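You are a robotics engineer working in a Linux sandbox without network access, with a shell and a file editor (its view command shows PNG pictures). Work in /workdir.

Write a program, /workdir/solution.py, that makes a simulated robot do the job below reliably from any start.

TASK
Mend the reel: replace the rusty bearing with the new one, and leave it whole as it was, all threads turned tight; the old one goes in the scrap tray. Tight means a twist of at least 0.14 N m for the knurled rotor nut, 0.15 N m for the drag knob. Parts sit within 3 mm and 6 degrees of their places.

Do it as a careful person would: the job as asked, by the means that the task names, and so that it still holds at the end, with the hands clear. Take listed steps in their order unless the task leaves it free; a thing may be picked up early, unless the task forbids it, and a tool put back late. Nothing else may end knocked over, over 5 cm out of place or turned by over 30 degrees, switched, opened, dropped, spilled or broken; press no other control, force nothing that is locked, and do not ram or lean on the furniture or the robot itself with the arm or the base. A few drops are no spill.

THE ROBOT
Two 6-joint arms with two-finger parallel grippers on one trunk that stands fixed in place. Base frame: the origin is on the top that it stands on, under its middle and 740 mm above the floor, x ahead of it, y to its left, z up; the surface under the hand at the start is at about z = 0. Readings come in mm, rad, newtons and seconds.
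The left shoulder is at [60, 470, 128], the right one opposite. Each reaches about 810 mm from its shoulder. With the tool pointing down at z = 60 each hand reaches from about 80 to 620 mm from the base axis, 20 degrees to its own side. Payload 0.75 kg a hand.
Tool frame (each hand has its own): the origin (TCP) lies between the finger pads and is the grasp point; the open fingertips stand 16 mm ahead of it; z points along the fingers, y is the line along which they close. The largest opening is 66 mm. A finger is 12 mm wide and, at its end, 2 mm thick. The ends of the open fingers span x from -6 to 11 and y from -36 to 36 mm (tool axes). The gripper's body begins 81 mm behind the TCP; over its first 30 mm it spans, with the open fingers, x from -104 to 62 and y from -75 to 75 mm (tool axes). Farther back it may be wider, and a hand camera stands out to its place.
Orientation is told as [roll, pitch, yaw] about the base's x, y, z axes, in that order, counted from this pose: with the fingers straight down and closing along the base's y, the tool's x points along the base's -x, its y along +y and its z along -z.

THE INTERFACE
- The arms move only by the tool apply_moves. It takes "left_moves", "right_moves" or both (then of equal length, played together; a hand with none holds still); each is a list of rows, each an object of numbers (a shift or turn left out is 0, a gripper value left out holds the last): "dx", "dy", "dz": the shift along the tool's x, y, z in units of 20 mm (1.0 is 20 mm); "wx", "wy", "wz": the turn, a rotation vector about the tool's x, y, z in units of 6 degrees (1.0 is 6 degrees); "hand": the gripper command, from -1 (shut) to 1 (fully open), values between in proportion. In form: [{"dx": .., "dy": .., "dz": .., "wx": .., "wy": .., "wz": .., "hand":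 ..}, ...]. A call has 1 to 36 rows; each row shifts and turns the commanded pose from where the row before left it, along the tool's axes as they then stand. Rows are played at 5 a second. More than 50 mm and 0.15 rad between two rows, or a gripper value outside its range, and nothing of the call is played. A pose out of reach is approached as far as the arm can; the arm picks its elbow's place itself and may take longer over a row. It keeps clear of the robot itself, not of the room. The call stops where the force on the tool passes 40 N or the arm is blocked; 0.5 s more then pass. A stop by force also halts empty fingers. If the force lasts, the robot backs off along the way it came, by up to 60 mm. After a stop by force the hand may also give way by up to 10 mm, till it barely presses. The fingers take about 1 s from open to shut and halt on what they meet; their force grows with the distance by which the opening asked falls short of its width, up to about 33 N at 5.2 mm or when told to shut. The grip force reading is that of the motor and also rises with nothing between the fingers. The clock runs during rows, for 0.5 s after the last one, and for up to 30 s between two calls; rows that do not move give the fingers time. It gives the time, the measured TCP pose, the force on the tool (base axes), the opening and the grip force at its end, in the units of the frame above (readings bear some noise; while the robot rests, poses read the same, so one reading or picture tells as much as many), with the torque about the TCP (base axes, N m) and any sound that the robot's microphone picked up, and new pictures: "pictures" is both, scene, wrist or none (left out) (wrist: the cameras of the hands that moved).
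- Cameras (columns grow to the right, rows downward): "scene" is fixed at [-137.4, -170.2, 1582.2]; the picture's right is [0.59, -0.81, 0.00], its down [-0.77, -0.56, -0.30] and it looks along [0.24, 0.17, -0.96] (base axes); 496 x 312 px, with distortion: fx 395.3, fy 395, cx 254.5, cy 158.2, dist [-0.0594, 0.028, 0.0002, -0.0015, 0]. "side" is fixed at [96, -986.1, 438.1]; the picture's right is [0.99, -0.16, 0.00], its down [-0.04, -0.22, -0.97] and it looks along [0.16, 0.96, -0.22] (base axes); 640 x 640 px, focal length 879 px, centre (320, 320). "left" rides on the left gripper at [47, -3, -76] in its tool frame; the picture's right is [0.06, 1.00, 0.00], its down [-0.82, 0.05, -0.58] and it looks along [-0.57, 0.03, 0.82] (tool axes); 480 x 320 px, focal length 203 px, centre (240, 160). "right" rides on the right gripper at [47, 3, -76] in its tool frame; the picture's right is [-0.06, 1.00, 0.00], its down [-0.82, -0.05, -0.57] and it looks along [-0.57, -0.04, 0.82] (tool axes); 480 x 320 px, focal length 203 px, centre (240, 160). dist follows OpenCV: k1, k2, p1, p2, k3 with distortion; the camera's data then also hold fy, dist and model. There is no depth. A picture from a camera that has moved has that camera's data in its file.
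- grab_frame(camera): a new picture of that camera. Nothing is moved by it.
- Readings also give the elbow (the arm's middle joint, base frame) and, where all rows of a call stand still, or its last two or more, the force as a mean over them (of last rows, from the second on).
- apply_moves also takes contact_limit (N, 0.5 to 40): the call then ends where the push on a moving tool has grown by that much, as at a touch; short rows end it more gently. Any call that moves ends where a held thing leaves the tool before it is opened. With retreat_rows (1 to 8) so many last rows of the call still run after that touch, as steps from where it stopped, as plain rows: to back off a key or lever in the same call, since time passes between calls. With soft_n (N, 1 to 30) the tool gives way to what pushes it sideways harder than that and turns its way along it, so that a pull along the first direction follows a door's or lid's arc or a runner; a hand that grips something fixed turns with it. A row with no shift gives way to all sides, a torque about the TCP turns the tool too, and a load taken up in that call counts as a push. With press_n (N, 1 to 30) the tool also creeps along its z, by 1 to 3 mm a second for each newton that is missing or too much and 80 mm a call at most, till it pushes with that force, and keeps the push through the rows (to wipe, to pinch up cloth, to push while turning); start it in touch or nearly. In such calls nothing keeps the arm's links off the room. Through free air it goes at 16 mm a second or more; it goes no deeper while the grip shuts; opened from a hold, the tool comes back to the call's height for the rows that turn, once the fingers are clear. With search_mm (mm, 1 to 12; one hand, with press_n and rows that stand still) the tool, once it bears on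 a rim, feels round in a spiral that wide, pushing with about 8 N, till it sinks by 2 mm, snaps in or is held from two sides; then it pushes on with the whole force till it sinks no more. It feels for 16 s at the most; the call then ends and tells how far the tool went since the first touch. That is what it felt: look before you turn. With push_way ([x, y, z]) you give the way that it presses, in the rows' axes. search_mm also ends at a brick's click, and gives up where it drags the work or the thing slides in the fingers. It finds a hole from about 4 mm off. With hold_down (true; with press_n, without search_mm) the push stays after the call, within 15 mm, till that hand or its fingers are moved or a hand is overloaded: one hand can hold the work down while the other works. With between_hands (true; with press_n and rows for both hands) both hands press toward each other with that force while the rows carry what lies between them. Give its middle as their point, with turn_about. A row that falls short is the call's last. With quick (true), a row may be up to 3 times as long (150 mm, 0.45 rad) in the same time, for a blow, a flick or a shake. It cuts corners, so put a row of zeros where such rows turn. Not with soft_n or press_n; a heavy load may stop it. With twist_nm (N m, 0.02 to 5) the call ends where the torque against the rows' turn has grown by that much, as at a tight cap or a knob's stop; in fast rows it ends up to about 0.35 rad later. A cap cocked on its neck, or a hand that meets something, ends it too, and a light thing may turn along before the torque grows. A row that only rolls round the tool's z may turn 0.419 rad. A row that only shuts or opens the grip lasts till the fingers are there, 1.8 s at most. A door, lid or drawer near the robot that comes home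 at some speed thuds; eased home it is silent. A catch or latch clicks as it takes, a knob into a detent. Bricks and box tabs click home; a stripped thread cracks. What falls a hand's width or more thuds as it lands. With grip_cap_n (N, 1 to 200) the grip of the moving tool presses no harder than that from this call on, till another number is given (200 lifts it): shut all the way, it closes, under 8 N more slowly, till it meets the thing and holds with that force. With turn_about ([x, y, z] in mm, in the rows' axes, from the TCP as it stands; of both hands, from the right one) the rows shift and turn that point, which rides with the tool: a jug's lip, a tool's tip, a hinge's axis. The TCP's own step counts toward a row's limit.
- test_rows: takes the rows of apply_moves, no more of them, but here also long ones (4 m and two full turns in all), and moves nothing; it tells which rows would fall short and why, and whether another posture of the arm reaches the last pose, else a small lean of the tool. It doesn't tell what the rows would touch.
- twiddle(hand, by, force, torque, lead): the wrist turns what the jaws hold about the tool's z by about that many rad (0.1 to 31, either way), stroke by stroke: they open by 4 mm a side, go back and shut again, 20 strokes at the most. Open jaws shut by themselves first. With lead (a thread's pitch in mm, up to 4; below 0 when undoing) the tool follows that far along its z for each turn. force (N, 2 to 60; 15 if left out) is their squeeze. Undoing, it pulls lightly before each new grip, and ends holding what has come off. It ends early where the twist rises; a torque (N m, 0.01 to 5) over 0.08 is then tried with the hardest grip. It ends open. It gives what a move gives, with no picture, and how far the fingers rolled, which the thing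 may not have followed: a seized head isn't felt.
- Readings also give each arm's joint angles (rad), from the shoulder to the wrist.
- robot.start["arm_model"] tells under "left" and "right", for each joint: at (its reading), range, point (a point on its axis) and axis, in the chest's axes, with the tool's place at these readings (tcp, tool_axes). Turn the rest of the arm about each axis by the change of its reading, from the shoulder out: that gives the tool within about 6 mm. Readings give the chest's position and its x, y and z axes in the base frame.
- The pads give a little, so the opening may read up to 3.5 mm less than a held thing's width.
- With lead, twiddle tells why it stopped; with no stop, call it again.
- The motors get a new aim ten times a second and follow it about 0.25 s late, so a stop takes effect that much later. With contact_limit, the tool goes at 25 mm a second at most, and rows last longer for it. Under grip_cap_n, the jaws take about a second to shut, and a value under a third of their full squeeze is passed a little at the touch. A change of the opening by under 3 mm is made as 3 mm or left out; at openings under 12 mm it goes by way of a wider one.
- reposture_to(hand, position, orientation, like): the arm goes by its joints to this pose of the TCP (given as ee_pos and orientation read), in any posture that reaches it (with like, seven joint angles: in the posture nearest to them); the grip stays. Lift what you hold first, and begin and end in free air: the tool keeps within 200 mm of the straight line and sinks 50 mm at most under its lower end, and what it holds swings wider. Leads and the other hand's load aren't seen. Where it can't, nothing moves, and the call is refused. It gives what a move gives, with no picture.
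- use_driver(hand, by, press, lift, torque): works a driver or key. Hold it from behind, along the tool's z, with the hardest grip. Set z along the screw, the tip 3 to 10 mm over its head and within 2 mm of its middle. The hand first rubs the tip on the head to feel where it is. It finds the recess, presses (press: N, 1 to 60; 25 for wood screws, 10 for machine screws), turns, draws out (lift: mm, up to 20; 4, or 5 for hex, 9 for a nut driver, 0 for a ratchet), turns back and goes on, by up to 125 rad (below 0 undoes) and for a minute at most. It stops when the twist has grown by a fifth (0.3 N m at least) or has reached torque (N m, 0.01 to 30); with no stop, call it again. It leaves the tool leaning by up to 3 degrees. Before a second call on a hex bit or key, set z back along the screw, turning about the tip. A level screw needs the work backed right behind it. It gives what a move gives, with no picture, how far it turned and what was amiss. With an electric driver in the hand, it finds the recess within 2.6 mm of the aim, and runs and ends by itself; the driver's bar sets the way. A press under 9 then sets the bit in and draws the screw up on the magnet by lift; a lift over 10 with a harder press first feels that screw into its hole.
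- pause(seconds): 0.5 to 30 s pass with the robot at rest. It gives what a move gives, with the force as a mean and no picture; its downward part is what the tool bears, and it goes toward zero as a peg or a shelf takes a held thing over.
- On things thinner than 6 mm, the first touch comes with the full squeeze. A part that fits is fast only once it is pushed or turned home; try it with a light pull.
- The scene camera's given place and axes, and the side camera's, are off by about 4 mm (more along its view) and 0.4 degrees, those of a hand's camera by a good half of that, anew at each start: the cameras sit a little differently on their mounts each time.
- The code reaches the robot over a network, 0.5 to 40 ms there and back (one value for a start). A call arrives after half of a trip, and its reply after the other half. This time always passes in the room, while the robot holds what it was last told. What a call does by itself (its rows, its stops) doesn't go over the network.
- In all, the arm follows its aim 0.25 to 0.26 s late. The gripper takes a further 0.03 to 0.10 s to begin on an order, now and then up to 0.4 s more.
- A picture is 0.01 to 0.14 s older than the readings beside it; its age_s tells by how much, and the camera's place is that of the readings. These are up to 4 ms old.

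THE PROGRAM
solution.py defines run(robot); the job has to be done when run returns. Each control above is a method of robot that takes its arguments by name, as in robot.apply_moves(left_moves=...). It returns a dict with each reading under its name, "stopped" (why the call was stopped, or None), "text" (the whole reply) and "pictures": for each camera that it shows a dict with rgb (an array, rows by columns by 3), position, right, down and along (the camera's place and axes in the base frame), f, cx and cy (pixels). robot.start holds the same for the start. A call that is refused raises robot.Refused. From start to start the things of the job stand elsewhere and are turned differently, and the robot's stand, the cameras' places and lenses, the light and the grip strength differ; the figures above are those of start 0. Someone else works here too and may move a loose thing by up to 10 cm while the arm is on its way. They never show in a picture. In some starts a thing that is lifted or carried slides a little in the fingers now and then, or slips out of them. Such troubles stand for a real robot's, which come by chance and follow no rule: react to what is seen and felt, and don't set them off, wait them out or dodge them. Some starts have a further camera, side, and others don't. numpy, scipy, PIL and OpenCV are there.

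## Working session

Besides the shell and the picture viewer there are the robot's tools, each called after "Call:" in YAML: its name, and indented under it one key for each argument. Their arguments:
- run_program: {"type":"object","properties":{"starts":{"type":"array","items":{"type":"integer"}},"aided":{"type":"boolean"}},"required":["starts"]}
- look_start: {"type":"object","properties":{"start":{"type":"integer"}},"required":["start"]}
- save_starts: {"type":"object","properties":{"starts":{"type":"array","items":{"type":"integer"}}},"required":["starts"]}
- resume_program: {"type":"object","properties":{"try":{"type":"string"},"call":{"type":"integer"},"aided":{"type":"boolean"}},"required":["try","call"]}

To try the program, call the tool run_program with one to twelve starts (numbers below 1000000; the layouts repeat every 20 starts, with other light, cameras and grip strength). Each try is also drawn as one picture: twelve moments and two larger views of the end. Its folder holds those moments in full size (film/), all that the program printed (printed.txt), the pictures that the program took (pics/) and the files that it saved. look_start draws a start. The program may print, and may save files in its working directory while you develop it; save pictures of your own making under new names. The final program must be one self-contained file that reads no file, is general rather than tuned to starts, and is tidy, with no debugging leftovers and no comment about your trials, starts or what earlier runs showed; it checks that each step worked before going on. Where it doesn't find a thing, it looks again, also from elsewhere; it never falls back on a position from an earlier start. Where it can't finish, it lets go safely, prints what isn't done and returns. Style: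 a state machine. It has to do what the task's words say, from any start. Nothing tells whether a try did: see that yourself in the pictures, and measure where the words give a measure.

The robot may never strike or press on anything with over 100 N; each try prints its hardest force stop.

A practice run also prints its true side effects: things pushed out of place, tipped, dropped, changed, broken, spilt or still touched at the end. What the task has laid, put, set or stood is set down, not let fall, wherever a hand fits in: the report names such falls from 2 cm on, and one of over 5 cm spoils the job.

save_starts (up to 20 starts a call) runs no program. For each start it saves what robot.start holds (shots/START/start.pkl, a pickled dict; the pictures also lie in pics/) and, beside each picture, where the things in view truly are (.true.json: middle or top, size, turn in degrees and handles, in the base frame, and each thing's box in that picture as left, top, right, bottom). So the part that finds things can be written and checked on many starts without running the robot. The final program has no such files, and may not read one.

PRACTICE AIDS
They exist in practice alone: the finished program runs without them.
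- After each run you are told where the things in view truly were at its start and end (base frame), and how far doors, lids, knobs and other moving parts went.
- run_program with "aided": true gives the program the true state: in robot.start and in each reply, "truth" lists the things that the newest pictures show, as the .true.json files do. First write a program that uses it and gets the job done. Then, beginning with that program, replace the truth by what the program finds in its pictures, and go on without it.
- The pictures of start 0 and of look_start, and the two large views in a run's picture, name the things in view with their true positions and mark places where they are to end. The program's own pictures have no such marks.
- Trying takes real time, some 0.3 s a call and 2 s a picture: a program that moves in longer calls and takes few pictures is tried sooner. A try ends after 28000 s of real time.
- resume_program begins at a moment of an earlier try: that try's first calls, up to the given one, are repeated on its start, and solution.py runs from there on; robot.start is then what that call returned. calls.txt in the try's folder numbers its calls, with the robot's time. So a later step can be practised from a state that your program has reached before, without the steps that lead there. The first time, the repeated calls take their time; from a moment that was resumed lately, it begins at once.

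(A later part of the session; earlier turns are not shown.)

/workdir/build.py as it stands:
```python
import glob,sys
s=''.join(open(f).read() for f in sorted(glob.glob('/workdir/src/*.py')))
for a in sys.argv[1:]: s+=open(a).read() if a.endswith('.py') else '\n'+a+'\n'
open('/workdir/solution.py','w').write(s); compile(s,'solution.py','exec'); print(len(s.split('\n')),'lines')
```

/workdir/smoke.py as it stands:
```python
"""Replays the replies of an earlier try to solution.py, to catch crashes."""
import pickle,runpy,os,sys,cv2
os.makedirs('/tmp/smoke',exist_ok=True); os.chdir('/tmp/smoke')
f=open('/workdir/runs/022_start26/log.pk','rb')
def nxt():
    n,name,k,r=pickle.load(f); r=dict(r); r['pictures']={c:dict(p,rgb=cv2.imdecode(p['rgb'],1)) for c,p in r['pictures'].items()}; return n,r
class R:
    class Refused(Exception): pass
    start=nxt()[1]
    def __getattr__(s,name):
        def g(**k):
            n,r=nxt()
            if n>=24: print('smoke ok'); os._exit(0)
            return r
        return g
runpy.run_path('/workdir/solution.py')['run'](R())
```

```bash
cd /workdir; cat src/40_arm.py src/60_bench.py; cat harness.py; cat sm.py
```

```text
# ---------------------------------------------------------------- moving an arm

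def station_poses(stations):
    """Tool positions and axes for stations: rows of x, y, z, yaw and lean."""
    stations = np.asarray(stations, float)
    axes = Rotation.from_euler("ZY", stations[..., 3:] * [1, -1]).as_matrix() @ TOOL_DOWN
    return stations[..., :3], axes


def station_of(tool, near):
    """The station of a tool pose, with the yaw that lies nearest to near."""
    yaw = near + wrap(np.arctan2(-tool.R[0, 1], tool.R[1, 1]) - near)
    return np.r_[tool.p, yaw, np.arctan2(-tool.R[2, 0], -tool.R[2, 2])]


def apart(a, b):
    """The way between stations, with turns counted as what they mean for the hand's body."""
    return norm((a - b) * [1, 1, 1, 100, 100])


def raised(station, by):
    return station + vec(0, 0, by, 0, 0)


def at_height(station, z):
    return raised(station, z - station[2])


class Play:
    """A Kalman filter for how far each joint's aim must lead it before it moves.

    The state holds the error of the aim as it is reckoned here (6), each joint's sag (6) and friction (6),
    and how much the shoulder's sag and friction grow with the reach (2).
    """

    WANDER = vec(0.8, 2.2, 2.2, 1.2, 2.2, 1.8) / 1000
    NOISE = vec(1, 2, 2.5, 2, 3.5, 3.5) / 1000

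    def __init__(self, linkage):
        self.linkage = linkage
        self.state = np.r_[np.zeros(6), 0, -16, -6, 0, -1, 0, 2, 17, 9, 2, 4, 4, -6, 2.5] / 1000
        self.cov = spread(*np.r_[np.zeros(6), 0.3, 5, 3, 1, 2, 1, 1, 3, 2.5, 1, 1.5, 1.5, 2, 1.5] / 1000)

    def restart(self, position):
        """The aim has been set anew, to about the pose that is read at this position."""
        lever = np.eye(6)
        lever[:3, 3:] = skew(position)
        self.state[:6] = self.cov[:6] = self.cov[:, :6] = 0
        self.cov[:6, :6] = lever @ spread(3, 3, 3, 0.01, 0.01, 0.01) @ lever.T

    def effect(self, joints, ways):
        pose, jacobian = self.linkage.forward(joints)
        lever = np.eye(6)
        lever[:3, 3:] = -skew(pose.p)
        load = np.eye(6)[1] * (-jacobian[2, 1] - 400) / 100
        return np.c_[np.linalg.solve(jacobian, lever), np.eye(6), np.diag(ways), load, load * ways]

    def lead(self, joints, ways):
        return self.effect(joints, ways) @ self.state

    def forget(self, way):
        self.cov += min(way / 100 + 0.02, 1.5) * spread(*np.zeros(6), *self.WANDER, *0.15 * self.WANDER, 0, 0)

    def learn(self, joints, ways, leads):
        for row, lead, noise in itertools.compress(zip(self.effect(joints, ways), leads, self.NOISE), ways):
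            scatter = np.sqrt(row @ self.cov @ row + noise ** 2)
            gain = self.cov @ row / scatter ** 2
            self.state += gain * np.clip(wrap(lead) - row @ self.state, -2.5 * scatter, 2.5 * scatter)
            self.cov -= np.outer(gain, row @ self.cov)


class Arm:
    """Moves one hand between stations, in true coordinates, making up for the joints' friction."""

    STILL = vec(0.7, 1.5, 1.5, 3, 3, 5) / 1000

    def __init__(self, robot, side, readings):
        self.robot, self.side, self.readings = robot, side, readings
        self.linkage = Linkage(readings["arm_model"][side], readings["chest position"])
        self.calibration = Calibration(self.linkage, self.read.inverse() @ View(readings["pictures"][side]).pose)
        self.play = Play(self.linkage)
        self.play.restart(self.read.p)
        self.aim = self.read
        self.calibrated = False

    def value(self, name):
        return self.readings[f"{self.side}_{name}"]

    @property
    def read(self):
        turn = Rotation.from_euler("xyz", self.value("orientation")).as_matrix()
        return Pose(vec(*self.value("ee_pos")), turn @ TOOL_DOWN)

    @property
    def tool(self):
        return self.calibration.tool(self.read)

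    @property
    def width(self):
        return self.value("width")

    @property
    def joints(self):
        return self.linkage.joints(self.read)

    @property
    def station(self):
        return station_of(self.tool, self.joints[0] - self.joints[5])

    def readings_at(self, stations):
        """Nearly the positions and axes that are read at these stations."""
        position, axes = station_poses(stations)
        last = Pose(position[-1], axes[-1])
        read = self.calibration.reading(last)
        return position + read.p - last.p, read.R @ last.R.T @ axes

    def limbs(self, stations, stretch=0.0):
        """Points along the arm's links at each station, and whether it is within easy reach plus the stretch."""
        linkage, (position, axes) = self.linkage, self.readings_at(stations)
        joints, elbow, wrist = linkage.inverse(position, axes)
        out = wrist - linkage.shoulder
        reached = ((norm(out) < linkage.span + stretch) & (norm(out[:, :2]) > 160 - stretch)
                   & (abs(joints[:, 0] - stations[:, 3]) < 2.9 + stretch / 100)
                   & ((joints > linkage.low + 0.02) & (joints < linkage.high - 0.02)).all(1))
        chain = [wrist + 70 * axes[..., 2], wrist, elbow, linkage.shoulder + 0 * elbow]
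        points = [a + share * (b - a) for a, b in zip(chain, chain[1:]) for share in np.arange(0, 1, 0.125)]
        return np.stack(points, 1) + (stations[:, :3] - position)[:, None], reached

    def within_reach(self, stations):
        """The station or stations, drawn in toward the shoulder as far as is needed."""
        position, axes = self.readings_at(np.atleast_2d(stations))
        out = position - self.linkage.hand * axes[..., 2] - self.linkage.shoulder
        room = np.sqrt(np.maximum((self.linkage.span - 1) ** 2 - out[:, 2:] ** 2, 0))
        shift = out[:, :2] * np.maximum(1 - room / norm(out[:, :2])[:, None], 0)
        return stations - np.pad(shift, ((0, 0), (0, 3))).reshape(np.shape(stations))

    def bearing(self, point):
        """The way from the shoulder to a point, seen from above."""
        return np.arctan2(*(point[:2] - self.linkage.shoulder[:2])[::-1])

    def send(self, rows, **options):
        """Plays rows; tells whether they were ended by the twist_nm given in the options."""
        for first in range(0, len(rows), 36):
            self.readings = self.robot.apply_moves(**{f"{self.side}_moves": rows[first:first + 36]}, **options)
            reason = self.readings["stopped"] or "out of reach" in self.readings["text"] and "short of its aim"
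            if reason:
                self.aim = self.read
                self.play.restart(self.aim.p)
                if "twist_nm" in options and "torque" in reason:
                    return True
                raise Trouble(f"the {self.side} arm was {reason}")
        return False

    def rows_to(self, aim):
        twist = (self.aim.inverse() @ aim).minus(Pose(np.zeros(3)))
        count = int(max(norm(twist[:3]) / 48, norm(twist[3:]) / 0.145)) + 1
        self.aim = aim
        turn = twist[3:] / count
        return [dict(zip(("dx", "dy", "dz", "wx", "wy", "wz"),
                         np.r_[twist[:3] @ rot(turn * i) / count / 20, turn / (6 * DEG)].tolist()))
                for i in range(count)]

    def glide(self, *targets, step=30.0, trust=8.0):
        """Goes straight from station to station, easing in at the last.

        A miss of less than trust is put down to friction and learnt from; a larger one to a touch.
        """
        here, path = self.station, []
        start = here
        for target in targets:
            count = int(max(norm(target[:3] - here[:3]) / step, abs(target[3:] - here[3:]).max() / 0.11) - 0.05) + 1
            path += list(np.linspace(here, target, count + 1)[1:])
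            here = target
        if len(path) > 1:
            path[-1:] = [here + (path[-2] - here) * share for share in (0.5, 0.2, 0)]
        passed, aim, ways, rows = self.joints, self.linkage.joints(self.aim), np.zeros(6), []
        for station in path:
            joints = self.linkage.joints(self.calibration.reading(Pose(*station_poses(station))))
            moves = abs(joints - passed) > self.STILL
            ways = np.where(moves, np.sign(joints - passed), ways)
            passed = np.where(moves, joints, passed)
            aim = np.where(ways != 0, joints + self.play.lead(joints, ways), aim)
            rows += self.rows_to(self.linkage.forward(aim)[0])
        self.send(rows)
        self.play.forget(norm(here[:3] - start[:3]))
        if norm(self.station[:3] - here[:3]) < trust:
            self.play.learn(self.joints, ways, aim - self.joints)

    def settle(self, target, within=0.6):
        """Corrects till the hand stands at a station."""
        for _ in range(5):
            miss = abs(self.station - target)
            if norm(miss[:2]) < within and miss[2] < 2 * within and miss[3:].max() < 2 * DEG:
                break
            self.glide(target)

    def creep(self, target, step=3.0, lag=4.0):
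        """Sinks or rises to a station in short steps; tells whether something held it back."""
        z = self.station[2]
        way = np.sign(target[2] - z)
        for z in np.linspace(z, target[2], int(abs(target[2] - z) / step) + 2)[1:]:
            self.glide(at_height(target, z), trust=2.5)
            if way * (z - self.station[2]) > lag:
                return True
        return False

    def slack(self):
        """Rows that take the push out of the joints and leave the hand where it is."""
        return self.rows_to(self.linkage.forward(self.joints + self.play.lead(self.joints, np.zeros(6)))[0])

    def roll(self, angle, step=0.4, **options):
        """Turns the hand about its own axis, anticlockwise from above."""
        count = int(abs(angle) / step) + 1
        self.aim = self.aim @ Pose(np.zeros(3), rot(-angle * UP))
        return self.send([{"wz": -angle / count / (6 * DEG)}] * count, **options)

    def grip(self, width, force=200):
        self.send(self.slack() + [{"hand": float(np.clip(width / 33 - 1, -1, 1))}], grip_cap_n=force)

    def look(self):
        """A picture from the hand's camera, with its true pose; at first the fingers in it tell how it sits."""
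        self.send([{"dz": 0.0}], pictures="wrist")
        view, calibration = View(self.readings["pictures"][self.side]), self.calibration
        view.pose = calibration.camera(self.read)
        if not self.calibrated:
            doubt = calibration.doubt(self.read, self.tool, held=True)
            calibration.learn(self.read, view, fit(view, lambda eye: finger_outline(self.width), self.tool, doubt, 500, 3))
            view.pose = calibration.camera(self.read)
        blind_fingers(view, self.tool, self.width)
        return view


# ---------------------------------------------------------------- what stands where, and how to keep clear of it

def hand_points(width):
    """Points on a hand's surface, in the tool frame."""
    fingers = [(x, side * (width / 2 + y), 16 - h) for side in (-1, 1) for h in (0, 8, 18, 30, 45, 60, 78)
               for x in np.linspace(-1.5 - 0.365 * h, min(8.2 + 0.2 * h, 18), 3) for y in (0, 2.5 + min(0.44 * h, 27))]
    boxes = (((-34, 16), (-75, 75), 78), ((16, 62), (-13, 13), 62), ((-104, -34), (-25, 25), 88))
    return np.vstack([fingers] + [grid(x, y, 13, -h) for x, y, h in boxes] + [border(x, y, 20, -h - 35) for x, y, h in boxes])


def clearance(arm, stations, points, solids, stretch=0.0):
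    """The arm's least distance from the solids at each station; far below zero where it does not reach."""
    limbs, reached = arm.limbs(stations, stretch)
    position, axes = station_poses(stations)
    gaps = np.where(reached, 100.0, -1000.0)
    for solid in solids:
        gaps = np.minimum(gaps, solid.distance(limbs).min(1) - 32)
    for solid in solids + [Solid(upright(*arm.linkage.shoulder[:2]), radius=108, top=180)]:
        near = reached & (solid.distance(position) < 200)
        surface = points @ axes[near].transpose(0, 2, 1) + position[near, None]
        gaps[near] = np.minimum(gaps[near], solid.distance(surface).min(1))
    return gaps


def along(stations, step):
    """Evenly spaced stations on the straight lines from the first given one through the others."""
    legs = [np.linspace(a, b, int(max(norm((b - a)[:3]) / step, abs(b - a)[3:].max() * 275 / step)) + 2)[1:]
            for a, b in zip(stations, stations[1:])]
    return np.vstack(legs)


def ways(arm, start, goal):
    """Ways from one station to another: the plain ones from low to high, and then detours drawn by lot."""
    shoulder, random = arm.linkage.shoulder[:2], np.random.default_rng(0)
    if norm((goal - start)[:2]) < 20 or min(start[2], goal[2]) > 100:
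        yield [goal]
    for scatter, z, radius in itertools.product((0, 1, 1, 1, 2, 2, 2), (100, 130, 170, 210, 240, 270, 300, 330),
                                                (None, 330, 230)):
        up, over = (arm.within_reach(at_height(end, max(z, end[2])) + scatter * random.normal(0, (25, 25, 0, 0.4, 0)))
                    for end in (start, goal))
        across = np.linspace(up, over, 7 if radius else 2)
        if radius:
            radii = np.interp(range(7), (0, 3, 6), (norm(up[:2] - shoulder), radius, norm(over[:2] - shoulder)))
            across[:, :2] = shoulder + (radii * toward(np.linspace(arm.bearing(up), arm.bearing(over), 7))).T
        yield [*across, goal]


def route(arm, goal, points, solids, margin):
    """The first way to the goal that keeps the margin, or as much of it as its two ends keep."""
    start = arm.station
    ends = np.clip(clearance(arm, np.array([start, goal]), points, solids, 11) - 1, -5, margin)
    best, most = None, -np.inf
    for way in ways(arm, start, goal):
        way = np.vstack([arm.within_reach(along([start] + way, 30))[:-1], goal])
        stations = along([start, *way], 11)
        wanted = np.minimum(*(np.minimum(end + 0.25 * apart(stations, at), margin)
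                              for end, at in zip(ends, (start, goal))))
        gaps = clearance(arm, stations, points, solids, 11)
        spare = (gaps - wanted)[apart(stations, start) > 8].min(initial=0)
        if spare > most + 0.5 or spare >= 0:
            best, most = way, spare
        if spare >= 0:
            break
    if most < 4 - margin:
        raise Trouble(f"the {arm.side} arm has no clear way")
    return best


class Bench:
    """Where the things of the job are known to be."""

    OPEN = 16       # the fingers open this much wider than a part
    HOVER = 65      # they come down to it from this height over its grip

    def __init__(self):
        self.stack, self.new = reel_parts()
        self.old = self.stack[0]
        self.whole = [self.new] + self.stack[1:]
        self.parts = self.stack + [self.new]
        self.reel = self.tray = self.leaflet = None
        self.shunned = []   # the places on which nothing is to be set down

    def home(self, part, over=0.0):
        return self.reel @ upright(0, 0, part.seat + over)

    def tray_floor(self):
        return self.tray @ upright(0, 0, TRAY_FLOOR)

    def place_reel(self, pose):
        self.reel = pose
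        for part in self.stack:
            part.pose = self.home(part)

    def put(self, part, place, pose=None):
        """Notes where a part has got to."""
        self.stack = [other for other in self.stack if other is not part] + [part] * (place == "shaft")
        part.place, part.pose, part.home = place, pose or part.pose, False
        part.by_faces &= place == "hand"

    def next_part(self):
        """The part that is to go onto the shaft now, if any is."""
        return self.whole[len(self.stack)] if self.old.place == "tray" and self.stack != self.whole else None

    def undone(self):
        return (["the rusty bearing is not in the tray"] * (self.old.place != "tray")
                + [f"the {part.name} is not at its place" + " and tight" * (part.thread > 0)
                   for part in self.whole if not part.home])

    def solids(self, without=None):
        solids = robot_solids()
        for pose, shape in ((self.reel, stand_solids), (self.tray, tray_solids), (self.leaflet, leaflet_solids)):
            solids += shape(pose) if pose else []
        for part in self.parts:
            if part.pose and part is not without and part.place not in ("hand", "lost"):
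                solids.append(part.solid(part.pose))
        return solids

    def in_tray(self, point):
        return bool(self.tray) and (abs(self.tray.local(point)[:2]) < (57, 47)).all()

    def ground(self, point):
        """The point of the table, the plate or the tray's floor that lies under this one."""
        on_plate = stand_solids(self.reel)[0].distance(point * [1, 1, 0]) < 0
        return vec(*point[:2], PLATE_TOP if on_plate else TRAY_FLOOR if self.in_tray(point) else 0)

    def fit_lying(self, part, view, point, shift):
        """The best fit of a part that rests near this point; it may lean only where there is something to lean on."""
        ground = self.ground(point)
        propped = any(solid.distance(ground) < 0.6 * part.width + 2 * shift for solid in self.solids())
        return part.fit_resting(view, ground, shift, propped)

    def way_out(self, part):
        """The way for fingertips that draw a part by its top to where there is more room."""
        start, solids = part.middle(part.pose), self.solids(without=part)
        ways = [np.linspace(start, start + vec(*60 * toward(way), 0), 7) for way in np.arange(0, 360, 15) * DEG]
        way = min(ways, key=lambda way: sum(np.exp(-solid.distance(way) / 20).sum() for solid in solids))
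        return way + UP * (part.top(part.pose) - start[2])

    def mask(self, view):
        """Blinds a view to the tall things and to the parts whose places are known."""
        for solid in self.solids():
            if solid.top > 10 and not self.in_tray(solid.pose.p) or solid.radius > 10:
                view.cover(solid.corners())

    def mask_shaft(self, view, bottom):
        """Blinds a view to the sleeve and the shaft from this height up."""
        for radius, top in ((6, SLEEVE_TOP), (3, SHAFT_TOP)):
            if bottom < top:
                view.cover(self.reel.apply(np.vstack([ring(radius, z, 12).points for z in (bottom, top)])))

    def reel_outline(self, eye):
        """The stand, and the spool's rim while that is on the shaft."""
        outline = stand_outline(eye)
        cylinders = [(0, 0, 28.5, 30, 95), (100, 0, 13.5, 0, 146)]
        for part in self.parts:
            if part.pose and part.place != "lost":
                cylinders += part.cylinders(self.reel.local(part.pose.p))
            if part.name == "spool" and part in self.stack:
                outline = outline + ring(28.9, 171.3, 60)
        return outline[~hidden(eye, outline.points, cylinders)]

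    def vantages(self, arm, point, heights):
        """Clear stations from which the hand's camera has the point in sight, and the camera's place at each."""
        yaws = arm.bearing(point) + np.arange(-150, 151, 50) * DEG
        stations = arm.within_reach(np.array([(*point[:2] - back * z * toward(yaw), z, yaw, 0)
                                              for z, back, yaw in itertools.product(heights, (0, 0.5), yaws)]))
        position, axes = station_poses(stations)
        eyes, solids = position + axes @ arm.calibration.mount.p, self.solids()
        x, y, z = np.einsum("nij,ni->jn", axes, point - eyes)
        rays = np.linspace(eyes, point, 40)[:-2]
        good = ((-x > 0.08 * z) & (-x < 1.5 * z) & (abs(y) < 0.2 * z)
                & (clearance(arm, stations, hand_points(66), solids) > 14)
                & np.all([solid.distance(rays) > 0 for solid in solids], (0, 1)))
        return stations[good], eyes[good]

    def grasps(self, arm, part, pose, lean=0.0, yaws=None):
        """Stations at which the fingers would stand round the part, and the clearance of the way down to each."""
        if yaws is None:
            yaws = heading(pose) + (np.arange(0, 360, 180 if part.keyed or tipped(pose) else 15) + 90 * part.by_faces) * DEG
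        way = arm.bearing(pose.p)
        stations = np.array([grasp_station(part, pose, way + wrap(yaw - way), lean) for yaw in yaws])
        column = np.vstack([raised(stations, by) for by in (0, 20, 40, self.HOVER)])
        gaps = clearance(arm, column, hand_points(opening(part)), self.solids(without=part))
        return stations, gaps.reshape(4, -1).min(0)

    def best_grasp(self, arm, part, pose, lean, yaws=None):
        """The roomiest grasp, turned as little from the hand's present yaw as may be."""
        stations, gaps = self.grasps(arm, part, pose, lean, yaws)
        return stations[np.argmax(np.minimum(gaps, 14) - 1.5 * abs(stations[:, 3] - arm.station[3]))]

    def free_spot(self, part, takers, cost, margins):
        """The cheapest place on the table with room for the part and for the hands that are to hold it there.

        takers tells the arm, lean and yaws of each of these for a place.
        """
        spots = grid((-10, 450), (-400, 600), 16)
        avoided = self.shunned + [Solid(self.tray, (-55, 55), (-45, 45))]
        avoided += [patch(other.pose.p, 70) for other in self.parts
                    if other is not part and other.place == "table" and (other is self.new or other.pose.R[2, 2] < 0.9)]
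        room = np.min([solid.distance(spots) for solid in self.solids(without=part) + avoided], 0)
        room -= part.solid(upright(0, 0)).radius
        for arm, lean, _ in takers(self.reel.p):
            out = norm((spots - arm.linkage.shoulder)[:, :2])
            room[(out < 180) | (out > 580 + 200 * abs(lean))] = -1
        order = np.argsort(cost(spots))
        for margin in margins:
            for spot in spots[order][room[order] > margin]:
                pose = Pose(spot, self.reel.R)
                if all(self.grasps(arm, part, pose, *how)[1].max() > min(margin, 16) for arm, *how in takers(spot)):
                    return pose
        raise Trouble(f"there is no room on the table for the {part.name}")


def patch(point, radius):
    return Solid(upright(*point[:2]), radius=radius)


def opening(part):
    return min(part.span + Bench.OPEN, 66)


def grasp_station(part, pose, yaw, lean=0.0):
    """Threaded parts are taken on the wrist's axis, the others nearer the middle of the fingertips."""
    pad = vec(3 if lean or tipped(pose) else 0 if part.thread else 1.2, 0, 11)
    point = part.middle(pose) if part.by_faces else pose.apply(UP * (part.grip - pad[2]))
    return np.r_[point - tool_pose(np.zeros(3), yaw, lean).apply(pad), yaw, lean]


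# ================================================================ development harness
import pickle as _pk, sys as _sys, types as _types, os as _os, time as _time, glob as _glob, traceback as _tb, functools as _ft
np.set_printoptions(precision=1, suppress=True, linewidth=200)
_RESUME = None; _UNTIL = None; _HOOK = None; _J = [None]
_mod = _types.ModuleType('sol'); _sys.modules['sol'] = _mod
for _n, _c in list(globals().items()):
    if isinstance(_c, type) and _c.__module__ == Pose.__module__ and _c is not Pose: _c.__module__ = 'sol'; setattr(_mod, _n, _c)
Pose.__module__ = 'sol'; _mod.Pose = Pose
class _Log:
    def __init__(s, r, n=0):
        s.r = r; s.start = r.start; s.Refused = r.Refused; s.n = n; s.f = open('log.pk', 'wb'); s.truth = {}; s.put('start', {}, r.start)
    def __reduce__(s): return (int, ())
    def put(s, name, k, r):
        if r.get('pictures'):
            for t in r.get('truth', []): s.truth[t['name']] = dict(t, n=s.n)
        if 'left_ee_pos' in r: s.last = r
        r = dict(r); r['pictures'] = {c: dict(p, rgb=cv2.imencode('.png', p['rgb'])[1]) for c, p in r.get('pictures', {}).items()}
        _pk.dump((s.n, name, k, r), s.f); s.f.flush()
    def __getattr__(s, name):
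        def f(**k):
            r = getattr(s.r, name)(**k); s.n += 1; s.put(name, k, r)
            extra = [l for l in r['text'].split('\n') if 'out of reach' in l or not l.startswith(('left', 'right', 'chest', 't:', 'taken', 'truth', 'stop'))]
            if r.get('stopped') or extra: _say('  #%d STOP' % s.n, (r.get('stopped') or '')[:90], str(extra)[:200] if extra else '')
            return r
        return f
_det = open('detail.txt', 'w')
def _say(*a): _det.write(" ".join(map(str, a)) + "\n"); _det.flush()
def _note(*w):
    self = _J[0]; a = self.arm; s = a.station if a else np.zeros(5)
    _say('  #%d' % self.robot.n, *w, '| st', s[:3] - [*self.bench.reel.p[:2], 0] if a else '', s[3:] / DEG, *(('F', np.array(a.value('ft_force')), 'Tz', a.value('ft_torque')[2], 'w', a.width, a.value('finger_force')) if a else ()))
def _fitnote(name, f, v, shape, guess):
    self = _J[0]; L = self.robot; a = self.arm; d = f.pose.minus(guess)
    held = ('held', (a.tool.inverse() @ f.pose).p, round(station_of(f.pose.inverse() @ a.tool, 0)[4] / DEG, 1)) if name.startswith('check') else ('at', f.pose.p, 'tilt %.0f' % (np.arccos(np.clip(f.pose.R[2, 2], -1, 1)) / DEG)) if 'reel' not in name else ()
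    _say('  #%d %s sup %.2f n %d' % (L.n, name, f.support, f.count), d[:3], d[3:] / DEG, *held)
    if not hasattr(v, 'im'): v.im = cv2.resize(np.uint8(v.rgb[..., ::-1]), None, fx=2, fy=2, interpolation=cv2.INTER_CUBIC); v.k = 0
    u = v.project(f.pose.apply(shape(f.pose.local(v.pose.p)).points))
    for p in u[v.sees(u)]: cv2.circle(v.im, tuple(int(x) for x in np.round(((p + .5) * 2 - .5) * 16)), 16, (0, 255, 255) if 'reel' in name else (255, 0, 255), -1, cv2.LINE_AA, 4)
    v.k += 1; cv2.putText(v.im, '%d %s %.2f' % (L.n, name, f.support), (6, 26 * v.k), 0, .8, (0, 255, 255), 2); _os.makedirs('o', exist_ok=True); cv2.imwrite('o/%04d.jpg' % L.n, v.im)
_fit = fit
def fit(view, shape, guess, cov, *a):
    f = _fit(view, shape, guess, cov, *a); who = _sys._getframe(1).f_code.co_name
    if who not in ('fit_resting', 'look'):
        _fitnote(who + ' ' + (shape.__self__.name if shape.__name__ == 'outline' else shape.__name__[:4]), f, view, shape, guess)
    return f
_resting = Part.fit_resting
def _fr2(part, view, point, shift, propped):
    f = _resting(part, view, point, shift, propped); _fitnote('resting ' + part.name, f, view, part.outline, Pose(point, f.pose.R)); return f
Part.fit_resting = _fr2
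def _state(fn):
    @_ft.wraps(fn)
    def g(self):
        L = self.robot; _os.makedirs('ck', exist_ok=True)
        for a in self.arms: a.readings = {k: v for k, v in a.readings.items() if k != 'pictures'}
        name = fn.__name__; part = self.part.name if self.part else ''
        if not self.chart: _pk.dump((name, self), open('ck/%d_%s.pk' % (L.n, name), 'wb'))
        if name != 'choose': _say('#%d t=%.0f %s %s' % (L.n, L.last['t'], name, part))
        if _UNTIL and _UNTIL(self, name): return None
        try: return fn(self)
        except Exception as e: _note('TROUBLE', e); raise
    return g
for _n, _c in list(vars(Job).items()):
    if callable(_c) and _c.__code__.co_argcount == 1 and _n not in ('run', 'look_anew'): setattr(Job, _n, _state(_c))
def _after(cls, name, show):
    fn = getattr(cls, name)
    @_ft.wraps(fn)
    def g(*a, **k):
        r = fn(*a, **k); show(r, *a, **k); return r
    setattr(cls, name, g)
_after(Arm, 'creep', lambda r, a, *_, **k: _note('creep', r, *(('foot', _J[0].foot() - _J[0].bench.reel.p) if _J[0].held else ())))
_after(Worker, 'turn_thread', lambda r, j, *_, **k: _note('turn', r, j.part.over))
_after(Worker, 'plan_grasp', lambda r, j: _say('  grasp', r[0].side, r[1][:3], r[1][3:] / DEG, 'gap %.1f' % r[2]))
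_after(Worker, 'scan', lambda r, j, *n: _say('  scan', {k: v and (v.p[:2], round(heading(v) / DEG)) for k, v in r[0].items()}))
_after(Part, 'evidence', lambda r, p, v, f: r > 1.5 and _say('  evidence %.1f' % r, p.middle(f.pose), 'far %.0f' % norm(v.pose.p - f.pose.p)))
_after(Bench, 'free_spot', lambda r, *_: _say('  spot', r.p))
_print = print
def print(*a):
    if str(a[0]).startswith(('The reel', 'Not done', 'Traceback', 'calls')) or 'Error' in str(a[0]): _print(*[str(x)[:(70 if str(x).startswith('Not') else 700)] for x in a])
def run(robot):
    try:
        if _RESUME:
            folder, n, *which = _RESUME; L = _Log(robot, n)
            name, job = _pk.load(open(sorted(_glob.glob('/workdir/runs/%s/ck/%d_%s.pk' % (folder, n, which[0] if which else '*')), key=_os.path.getmtime)[0], 'rb'))
            job.robot = L; _J[0] = job
            for a in job.arms: a.robot = L
            if _HOOK: return _HOOK(job)
            Job.survey = getattr(Job, name); job.run()
        else:
            L = _Log(robot); _J[0] = job = Job(L); job.run()
    except Exception:
        _say(_tb.format_exc()); print(_tb.format_exc()[-700:])
    print('calls', L.n, 't', L.last['t'])
import sys,re,glob
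for d in sorted(glob.glob('/workdir/runs/%s*/detail.txt'%sys.argv[1])):
    print('==',d.split('/')[-2],end=' '); out=[]; last=None; hot=0; seen={}
    for l in open(d):
        if l.startswith('#'):
            w=l.split(); name=w[2][:6]
            if name in ('recove','miss','lose'): hot=6
            if hot>0 and name not in ('delive','recove','lose','unscre','screw_','tighte','let_go') or name=='withdr':
                if name==last and name=='search': out[-1]+='+'
                else: out.append(w[0][1:]+':'+name+('('+w[-1][:4]+')' if w[2] in('reach_round','pick_up','miss') else ''))
                last=name
                if name not in ('search','inspec'): hot-=1
        elif l.startswith('DROP'): out.append('\n   '+l.strip()[:170])
        elif l.startswith('FOUND'): out.append('<'+re.sub(r"[ ]+"," ",re.sub(r"[{}':,]|centre|yaw|\.\d","",l.strip()[5:]))+'>')
        elif 'injected' in l: pass
        elif 'TROUBLE' in l:
            m=l.split('TROUBLE')[1].split('|')[0].split('; the comm')[0].split('(the read')[0]; seen[m]=seen.get(m,0)+1
            if seen[m]<3: out.append('\n   !'+l.split()[0]+m)
            else: out.append('!')
        elif 'Error' in l or 'File' in l: out.append('\n'+l)
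    print(' '.join(out)[:1800])
```

```bash
cd /workdir; python build.py harness.py && timeout 500 python -u smoke.py | tail -5; df -h . | tail -1; du -sh runs
```

```text
2171 lines
smoke ok
/dev/vda        252G  6.1G   76G   8% /
4.7G	runs
```

Call:
run_program:
  starts: [60,61,62,63,64,65,66,67,68,69,70,71]
  aided: true

```text
start 60: the program ran to its end; ended at 1081 s after 810 calls; force stops 0; side effects: none; picture: runs/031_start60/film.png
truly, at the start (base frame, mm): new bearing middle [173.0, -117.0, 8.0], turned -44.0 degrees; reel rotor middle [300.0, 84.0, 120.0], turned -90.0 degrees; loaded spool middle [300.0, 100.0, 149.0], turned -90.0 degrees; drag pack middle [300.0, 100.0, 178.0], turned -90.0 degrees; drag knob middle [300.0, 100.0, 198.0], turned -90.0 degrees; scrap tray inside top [369.0, -74.0, 4.0], turned 19.0 degrees; scrap tray middle [369.0, -74.0, 15.0], turned 19.0 degrees
truly, at the end (base frame, mm): new bearing middle [300.0, 100.0, 103.0], turned -75.0 degrees; reel rotor middle [300.0, 84.0, 120.0], turned -89.0 degrees; loaded spool middle [300.0, 101.0, 149.0], turned -90.0 degrees; drag pack middle [301.0, 100.0, 178.0], turned -90.0 degrees; drag knob middle [300.0, 100.0, 198.0], turned 64.0 degrees; rusty bearing middle [370.0, -74.0, 12.0], turned -70.0 degrees; scrap tray inside top [369.0, -73.0, 4.0], turned 19.0 degrees; leaflet middle [543.0, 396.0, 133.0], turned -79.0 degrees
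The reel is mended and the rusty bearing is in the tray.
calls 810 t 1081.0

start 61: the program ran to its end; ended at 1080 s after 809 calls; force stops 0; side effects: none; picture: runs/031_start61/film.png
truly, at the start (base frame, mm): new bearing middle [157.0, -1.0, 8.0], turned 50.0 degrees; reel rotor middle [200.0, 84.0, 120.0], turned -90.0 degrees; loaded spool middle [200.0, 100.0, 149.0], turned -90.0 degrees; drag pack middle [200.0, 100.0, 178.0], turned -90.0 degrees; drag knob middle [200.0, 100.0, 198.0], turned -90.0 degrees; scrap tray inside top [270.0, -110.0, 4.0], turned -69.0 degrees; leaflet middle [369.0, 416.0, 133.0], turned -74.0 degrees
truly, at the end (base frame, mm): new bearing middle [200.0, 100.0, 103.0], turned 24.0 degrees; reel rotor middle [200.0, 84.0, 120.0], turned -91.0 degrees; loaded spool middle [201.0, 100.0, 149.0], turned -136.0 degrees; drag pack middle [201.0, 99.0, 178.0], turned 83.0 degrees; drag knob middle [200.0, 100.0, 198.0], turned 83.0 degrees; rusty bearing middle [272.0, -110.0, 12.0], turned -82.0 degrees; scrap tray inside top [270.0, -110.0, 4.0], turned -69.0 degrees; leaflet middle [369.0, 416.0, 133.0], turned -74.0 degrees
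The reel is mended and the rusty bearing is in the tray.
calls 809 t 1080.5

start 62: the program ran to its end; ended at 1061 s after 784 calls; force stops 0; side effects: none; picture: runs/031_start62/film.png
truly, at the start (base frame, mm): new bearing middle [269.0, -193.0, 8.0], turned -108.0 degrees; reel rotor middle [250.0, 134.0, 120.0], turned -90.0 degrees; loaded spool middle [250.0, 150.0, 149.0], turned -90.0 degrees; drag pack middle [250.0, 150.0, 178.0], turned -90.0 degrees; drag knob middle [250.0, 150.0, 198.0], turned -90.0 degrees; scrap tray inside top [139.0, 27.0, 4.0], turned -152.0 degrees; scrap tray middle [139.0, 27.0, 15.0], turned -152.0 degrees; leaflet middle [468.0, 448.0, 133.0], turned -77.0 degrees
truly, at the end (base frame, mm): new bearing middle [250.0, 150.0, 103.0], turned -128.0 degrees; reel rotor middle [251.0, 134.0, 120.0], turned -89.0 degrees; loaded spool middle [251.0, 150.0, 149.0], turned -90.0 degrees; drag pack middle [251.0, 150.0, 178.0], turned -90.0 degrees; drag knob middle [250.0, 150.0, 198.0], turned 30.0 degrees; rusty bearing middle [141.0, 26.0, 12.0], turned -109.0 degrees; scrap tray inside top [139.0, 27.0, 4.0], turned -152.0 degrees; leaflet middle [468.0, 448.0, 133.0], turned -77.0 degrees
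The reel is mended and the rusty bearing is in the tray.
calls 784 t 1061.1

start 63: the program ran to its end; ended at 1059 s after 808 calls; force stops 0; side effects: none; picture: runs/031_start63/film.png
truly, at the start (base frame, mm): new bearing middle [92.0, -132.0, 8.0], turned -61.0 degrees; reel rotor middle [200.0, 84.0, 120.0], turned -90.0 degrees; loaded spool middle [200.0, 100.0, 149.0], turned -90.0 degrees; drag pack middle [200.0, 100.0, 178.0], turned -90.0 degrees; drag knob middle [200.0, 100.0, 198.0], turned -90.0 degrees; scrap tray inside top [222.0, -185.0, 4.0], turned -90.0 degrees; leaflet middle [464.0, 304.0, 133.0], turned -85.0 degrees; scrap tray middle [222.0, -185.0, 15.0], turned -90.0 degrees
truly, at the end (base frame, mm): new bearing middle [200.0, 99.0, 103.0], turned -99.0 degrees; reel rotor middle [201.0, 84.0, 120.0], turned -88.0 degrees; loaded spool middle [200.0, 99.0, 149.0], turned -90.0 degrees; drag pack middle [201.0, 100.0, 178.0], turned -91.0 degrees; drag knob middle [200.0, 100.0, 198.0], turned 80.0 degrees; rusty bearing middle [224.0, -184.0, 12.0], turned -91.0 degrees; scrap tray inside top [222.0, -184.0, 4.0], turned -90.0 degrees; leaflet middle [464.0, 304.0, 133.0], turned -85.0 degrees; scrap tray middle [222.0, -184.0, 15.0], turned -90.0 degrees
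The reel is mended and the rusty bearing is in the tray.
calls 808 t 1058.9

start 64: the program ran to its end; ended at 1009 s after 746 calls; force stops 0; side effects: none; picture: runs/031_start64/film.png
truly, at the start (base frame, mm): new bearing middle [193.0, 7.0, 8.0], turned 31.0 degrees; reel rotor middle [150.0, 84.0, 120.0], turned -90.0 degrees; loaded spool middle [150.0, 100.0, 149.0], turned -90.0 degrees; drag pack middle [150.0, 100.0, 178.0], turned -90.0 degrees; drag knob middle [150.0, 100.0, 198.0], turned -90.0 degrees; scrap tray inside top [120.0, -144.0, 4.0], turned -112.0 degrees; leaflet middle [313.0, 376.0, 133.0], turned -93.0 degrees
truly, at the end (base frame, mm): reel rotor middle [151.0, 84.0, 120.0], turned -89.0 degrees; loaded spool middle [150.0, 99.0, 149.0], turned -31.0 degrees; drag pack middle [151.0, 100.0, 178.0], turned -75.0 degrees; drag knob middle [150.0, 100.0, 198.0], turned 78.0 degrees; rusty bearing middle [121.0, -143.0, 12.0], turned -116.0 degrees; scrap tray inside top [120.0, -144.0, 4.0], turned -112.0 degrees; leaflet middle [313.0, 376.0, 133.0], turned -93.0 degrees
The reel is mended and the rusty bearing is in the tray.
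calls 746 t 1008.6

start 65: the program ran to its end; ended at 1085 s after 821 calls; force stops 0; side effects: none; picture: runs/031_start65/film.png
truly, at the start (base frame, mm): new bearing middle [123.0, -35.0, 8.0], turned 79.0 degrees; reel rotor middle [250.0, 84.0, 120.0], turned -90.0 degrees; loaded spool middle [250.0, 100.0, 149.0], turned -90.0 degrees; drag pack middle [250.0, 100.0, 178.0], turned -90.0 degrees; drag knob middle [250.0, 100.0, 198.0], turned -90.0 degrees; scrap tray inside top [293.0, -236.0, 4.0], turned 4.0 degrees; scrap tray middle [293.0, -236.0, 15.0], turned 4.0 degrees; leaflet middle [415.0, 388.0, 133.0], turned -111.0 degrees
truly, at the end (base frame, mm): new bearing middle [250.0, 100.0, 103.0], turned 75.0 degrees; reel rotor middle [251.0, 84.0, 120.0], turned -89.0 degrees; loaded spool middle [251.0, 100.0, 149.0], turned -94.0 degrees; drag pack middle [251.0, 100.0, 178.0], turned -121.0 degrees; drag knob middle [250.0, 100.0, 198.0], turned 58.0 degrees; rusty bearing middle [296.0, -235.0, 12.0], turned -126.0 degrees; scrap tray inside top [293.0, -236.0, 4.0], turned 4.0 degrees; leaflet middle [415.0, 388.0, 133.0], turned -111.0 degrees; scrap tray middle [293.0, -236.0, 15.0], turned 4.0 degrees
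The reel is mended and the rusty bearing is in the tray.
calls 821 t 1085.0

start 66: the program ran to its end; ended at 1074 s after 811 calls; force stops 0; side effects: none; picture: runs/031_start66/film.png
truly, at the start (base frame, mm): new bearing middle [271.0, 23.0, 8.0], turned -140.0 degrees; reel rotor middle [250.0, 134.0, 120.0], turned -90.0 degrees; loaded spool middle [250.0, 150.0, 149.0], turned -90.0 degrees; drag pack middle [250.0, 150.0, 178.0], turned -90.0 degrees; drag knob middle [250.0, 150.0, 198.0], turned -90.0 degrees; scrap tray inside top [221.0, -127.0, 4.0], turned 7.0 degrees; leaflet middle [509.0, 440.0, 133.0], turned -99.0 degrees
truly, at the end (base frame, mm): new bearing middle [250.0, 150.0, 103.0], turned -98.0 degrees; reel rotor middle [250.0, 134.0, 120.0], turned -91.0 degrees; loaded spool middle [249.0, 150.0, 149.0], turned -90.0 degrees; drag pack middle [249.0, 150.0, 178.0], turned -91.0 degrees; drag knob middle [250.0, 150.0, 198.0], turned 62.0 degrees; rusty bearing middle [222.0, -126.0, 12.0], turned -83.0 degrees; scrap tray inside top [221.0, -127.0, 4.0], turned 7.0 degrees; leaflet middle [509.0, 440.0, 133.0], turned -99.0 degrees
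The reel is mended and the rusty bearing is in the tray.
calls 811 t 1074.1

start 67: the program ran to its end; ended at 1050 s after 811 calls; force stops 0; side effects: none; picture: runs/031_start67/film.png
truly, at the start (base frame, mm): new bearing middle [212.0, -61.0, 8.0], turned 147.0 degrees; reel rotor middle [200.0, 34.0, 120.0], turned -90.0 degrees; loaded spool middle [200.0, 50.0, 149.0], turned -90.0 degrees; drag pack middle [200.0, 50.0, 178.0], turned -90.0 degrees; drag knob middle [200.0, 50.0, 198.0], turned -90.0 degrees; scrap tray inside top [162.0, -180.0, 4.0], turned -29.0 degrees; scrap tray middle [162.0, -180.0, 15.0], turned -29.0 degrees; leaflet middle [508.0, 264.0, 133.0], turned -95.0 degrees
truly, at the end (base frame, mm): new bearing middle [200.0, 50.0, 103.0], turned 170.0 degrees; reel rotor middle [200.0, 34.0, 120.0], turned -89.0 degrees; loaded spool middle [200.0, 49.0, 149.0], turned -90.0 degrees; drag pack middle [201.0, 50.0, 178.0], turned -90.0 degrees; drag knob middle [200.0, 50.0, 198.0], turned 104.0 degrees; rusty bearing middle [162.0, -181.0, 12.0], turned -62.0 degrees; scrap tray inside top [162.0, -180.0, 4.0], turned -29.0 degrees; leaflet middle [508.0, 264.0, 133.0], turned -95.0 degrees
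The reel is mended and the rusty bearing is in the tray.
calls 811 t 1050.0

start 68: the program ran to its end; ended at 1049 s after 801 calls; force stops 0; side effects: none; picture: runs/031_start68/film.png
truly, at the start (base frame, mm): new bearing middle [168.0, -3.0, 8.0], turned 152.0 degrees; reel rotor middle [300.0, 84.0, 120.0], turned -90.0 degrees; loaded spool middle [300.0, 100.0, 149.0], turned -90.0 degrees; drag pack middle [300.0, 100.0, 178.0], turned -90.0 degrees; drag knob middle [300.0, 100.0, 198.0], turned -90.0 degrees; scrap tray inside top [206.0, -155.0, 4.0], turned -63.0 degrees
truly, at the end (base frame, mm): new bearing middle [300.0, 100.0, 103.0], turned 143.0 degrees; reel rotor middle [301.0, 84.0, 120.0], turned -89.0 degrees; loaded spool middle [301.0, 100.0, 149.0], turned -90.0 degrees; drag pack middle [300.0, 100.0, 178.0], turned -100.0 degrees; drag knob middle [300.0, 100.0, 198.0], turned 52.0 degrees; rusty bearing middle [206.0, -154.0, 12.0], turned -122.0 degrees; scrap tray inside top [206.0, -155.0, 4.0], turned -63.0 degrees; leaflet middle [544.0, 457.0, 133.0], turned -98.0 degrees
The reel is mended and the rusty bearing is in the tray.
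calls 801 t 1048.9

start 69: the program ran to its end; ended at 1017 s after 793 calls; force stops 0; side effects: none; picture: runs/031_start69/film.png
truly, at the start (base frame, mm): new bearing middle [182.0, -80.0, 8.0], turned -145.0 degrees; reel rotor middle [300.0, 84.0, 120.0], turned -90.0 degrees; loaded spool middle [300.0, 100.0, 149.0], turned -90.0 degrees; drag pack middle [300.0, 100.0, 178.0], turned -90.0 degrees; drag knob middle [300.0, 100.0, 198.0], turned -90.0 degrees; scrap tray inside top [342.0, -91.0, 4.0], turned 178.0 degrees; scrap tray middle [342.0, -91.0, 15.0], turned 178.0 degrees
truly, at the end (base frame, mm): new bearing middle [300.0, 100.0, 103.0], turned -143.0 degrees; reel rotor middle [300.0, 84.0, 120.0], turned -89.0 degrees; loaded spool middle [300.0, 100.0, 149.0], turned -92.0 degrees; drag pack middle [300.0, 100.0, 178.0], turned -85.0 degrees; drag knob middle [300.0, 100.0, 198.0], turned 61.0 degrees; rusty bearing middle [342.0, -92.0, 12.0], turned -75.0 degrees; scrap tray inside top [342.0, -91.0, 4.0], turned 178.0 degrees; leaflet middle [557.0, 456.0, 133.0], turned -98.0 degrees
The reel is mended and the rusty bearing is in the tray.
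calls 793 t 1017.4

start 70: the program ran to its end; ended at 1082 s after 797 calls; force stops 0; side effects: none; picture: runs/031_start70/film.png
truly, at the start (base frame, mm): new bearing middle [239.0, -15.0, 8.0], turned 28.0 degrees; reel rotor middle [300.0, 84.0, 120.0], turned -90.0 degrees; loaded spool middle [300.0, 100.0, 149.0], turned -90.0 degrees; drag pack middle [300.0, 100.0, 178.0], turned -90.0 degrees; drag knob middle [300.0, 100.0, 198.0], turned -90.0 degrees; scrap tray inside top [156.0, -145.0, 4.0], turned -125.0 degrees
truly, at the end (base frame, mm): new bearing middle [300.0, 100.0, 103.0], turned 12.0 degrees; reel rotor middle [300.0, 84.0, 120.0], turned -89.0 degrees; loaded spool middle [300.0, 99.0, 149.0], turned -90.0 degrees; drag pack middle [300.0, 100.0, 178.0], turned -91.0 degrees; drag knob middle [300.0, 100.0, 198.0], turned 61.0 degrees; rusty bearing middle [156.0, -144.0, 12.0], turned -83.0 degrees; scrap tray inside top [156.0, -145.0, 4.0], turned -125.0 degrees; leaflet middle [535.0, 411.0, 133.0], turned -82.0 degrees
The reel is mended and the rusty bearing is in the tray.
calls 797 t 1082.2

start 71: the program ran to its end; ended at 1108 s after 817 calls; force stops 0; side effects: none; picture: runs/031_start71/film.png
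truly, at the start (base frame, mm): new bearing middle [276.0, 21.0, 8.0], turned 148.0 degrees; reel rotor middle [300.0, 84.0, 120.0], turned -90.0 degrees; loaded spool middle [300.0, 100.0, 149.0], turned -90.0 degrees; drag pack middle [300.0, 100.0, 178.0], turned -90.0 degrees; drag knob middle [300.0, 100.0, 198.0], turned -90.0 degrees; scrap tray inside top [192.0, -187.0, 4.0], turned -104.0 degrees; scrap tray middle [192.0, -187.0, 15.0], turned -104.0 degrees
truly, at the end (base frame, mm): new bearing middle [300.0, 100.0, 103.0], turned 150.0 degrees; reel rotor middle [294.0, 85.0, 120.0], turned -114.0 degrees; loaded spool middle [300.0, 100.0, 149.0], turned 45.0 degrees; drag pack middle [300.0, 100.0, 178.0], turned -83.0 degrees; drag knob middle [300.0, 100.0, 198.0], turned 60.0 degrees; rusty bearing middle [191.0, -187.0, 12.0], turned -106.0 degrees; scrap tray inside top [192.0, -187.0, 4.0], turned -104.0 degrees; leaflet middle [462.0, 502.0, 133.0], turned -109.0 degrees; scrap tray middle [192.0, -187.0, 15.0], turned -104.0 degrees
The reel is mended and the rusty bearing is in the tray.
calls 817 t 1108.3
```

```bash
cd /workdir; python sm.py 031; grep -n "rotor" runs/031_start71/detail.txt | cut -c1-200 | tail -40
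```

```text
== 031_start60 807:withdr
== 031_start61 
   !#115 the left arm was stopped in row 36 (left hand): the held thing left the tool 118:miss(pack) 119:search 119:inspec 122:reach_(spoo) 133:lift_o 146:put_do 160:reach_(nut) 215:lift_o 
   !#627 the left arm was stopped in row 5 (left hand): the held thing left the tool 630:miss(spoo) 631:search 631:inspec 634:pick_u(spoo) 649:slide_ 689:pick_u(pack) 703:slide_ 727:pick_u(knob) 806:withdr
== 031_start62 375:miss(bear) 376:search 376:inspec 379:pick_u(bear) 396:slide_ 442:pick_u(roto) 458:slide_ 507:pick_u(nut) 781:withdr
== 031_start63 805:withdr
== 031_start64 
   !#148 the left arm was stopped in row 5 (left hand): the held thing left the tool 151:miss(spoo) 152:search 152:inspec 155:reach_(nut) 199:lift_o 216:put_do 230:reach_(roto) 243:lift_o 743:withdr
== 031_start65 818:withdr
== 031_start66 386:miss(bear) 387:search+ 390:inspec 393:pick_u(bear) 411:slide_ 457:pick_u(roto) 475:slide_ 525:pick_u(nut) 808:withdr
== 031_start67 722:miss(knob) 723:search 723:inspec 726:pick_u(knob) 743:slide_ 808:withdr
== 031_start68 798:withdr
== 031_start69 790:withdr
== 031_start70 364:miss(bear) 365:search++ 371:inspec 374:pick_u(bear) 388:put_do 401:pick_u(bear) 415:slide_ 462:pick_u(roto) 794:withdr
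== 031_start71 378:miss(bear) 379:search 379:inspec 382:pick_u(bear) 399:slide_ 447:pick_u(roto) 
   !#466 the left arm was stopped in row 1 (left hand): the held thing left the tool 469:miss(roto) 470:search 470:inspec 473:pick_u(roto) 488:slide_ 535:pick_u(nut) 550:slide_ 635:pick_u(spoo) 814:withdr
94:  #268 check_hold rotor sup 0.71 n 132 [ 0.7  0.2 -1. ] [ 0.2 -1.3  0.5] held [ 0.3  0.  29. ] -1.4
95:#268 t=399 deliver rotor
96:#268 t=399 put_down rotor
98:  #270 check_hold rotor sup 0.73 n 138 [-0.8 -0.1  0.8] [-0.3  0.7  0. ] held [ 1.1 -0.1 28.2] -0.8
100:  #282 sight rotor sup 0.73 n 152 [ 0.6 -1.1  0.4] [-0.1 -0.2 -1.2] at [181.4 248.2   0.4] tilt 0
161:#447 t=618 pick_up rotor
163:  #450 sight rotor sup 0.69 n 145 [-0.  -0.1 -0.1] [-0.1 -0.2  0.2] at [181.3 248.1   0.3] tilt 0
164:  #452 sight rotor sup 0.70 n 141 [ 0.  -0.2 -0.7] [ 0.2 -0.1  0.6] at [181.4 247.9  -0.5] tilt 1
168:#466 t=640 recover rotor
169:#469 t=643 miss rotor
170:  #470 resting rotor sup 0.65 n 146 [-0.8 -2.2  0.7] [0. 0. 0.] at [179.2 275.3   0.7] tilt 1
171:  #470 resting rotor sup 0.67 n 47 [38.3 40.  37.6] [0. 0. 0.] at [370.8 315.   37.6] tilt 118
172:  #470 resting rotor sup 0.57 n 39 [-22.9 -49.4  23.9] [0. 0. 0.] at [354.6  95.6  30.6] tilt 62
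173:  #470 resting rotor sup 0.60 n 57 [-7.9 36.3 35.2] [0. 0. 0.] at [382.1 306.3  35.2] tilt 124
174:  #470 resting rotor sup 0.62 n 63 [-0.9 -6.3 24.8] [0. 0. 0.] at [279.1 288.7  24.8] tilt 59
175:  #470 resting rotor sup 0.60 n 40 [-1.3 12.9 23.7] [0. 0. 0.] at [321.2 172.9  30.4] tilt 64
179:#470 t=644 search rotor
180:#470 t=644 inspect rotor
182:  #473 resting rotor sup 0.65 n 135 [0.4 0.9 0.6] [0. 0. 0.] at [179.3 275.9   0.6] tilt 0
184:#473 t=669 pick_up rotor
186:  #476 sight rotor sup 0.62 n 133 [ 0.  -0.9 -0.2] [ 0.4 -0.4 -1.6] at [179.3 275.1   0.4] tilt 1
187:  #478 sight rotor sup 0.55 n 112 [ 0.3  0.  -0.2] [-0.1 -0.3  0. ] at [179.5 275.1   0.2] tilt 1
189:  #488 check_hold rotor sup 0.58 n 105 [ 0.8  0.1 -0.2] [-0.3 -0.1  2.7] held [ 0.5 -0.2 27.8] -0.6
190:  #488 check_hold rotor sup 0.61 n 101 [0.8 0.2 0.1] [ 1.2 -2.7  1.3] held [ 0.4 -0.2 27.4] -3.6
191:#488 t=690 deliver rotor
192:#488 t=690 slide_on rotor
194:  #490 check_hold rotor sup 0.62 n 114 [-0.4  0.1 -0.3] [0.8 3.7 2.2] held [ 0.8 -0.1 27.7] 0.2
196:#532 t=728 let_go rotor
198:  #535 sight rotor sup 0.67 n 134 [ 0.3 -0.2 -0.9] [-0.4 -0.3  1.8] at [289.6  95.8  89.1] tilt 0
199:#535 t=732 pick_up rotor nut
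201:  #538 sight rotor nut sup 0.90 n 88 [-0.5 -0.4  0.5] [0.1 0.3 0. ] at [164.  154.    1.2] tilt 1
202:  #540 sight rotor nut sup 0.85 n 87 [-0.1  0.1 -0.6] [ 0.2 -0.  -0. ] at [163.9 154.1   0.6] tilt 1
204:  #550 check_hold rotor nut sup 0.80 n 70 [1.1 0.2 0.2] [ 0.7 -2.4 -0. ] held [-0.6 -0.  38.8] -1.8
205:#550 t=750 deliver rotor nut
206:#550 t=750 slide_on rotor nut
208:  #552 check_hold rotor nut sup 0.83 n 74 [ 0.   0.  -1.2] [-0.3  2.   0. ] held [-0.6 -0.  40.1] 0.2
210:#582 t=777 screw_on rotor nut
220:#621 t=859 tighten rotor nut
228:#632 t=868 let_go rotor nut
230:  #635 sight rotor nut sup 0.76 n 63 [-0.4  0.3  3.6] [-0.1 -0.3  0. ] at [288.9  96.3 122.6] tilt 0
```

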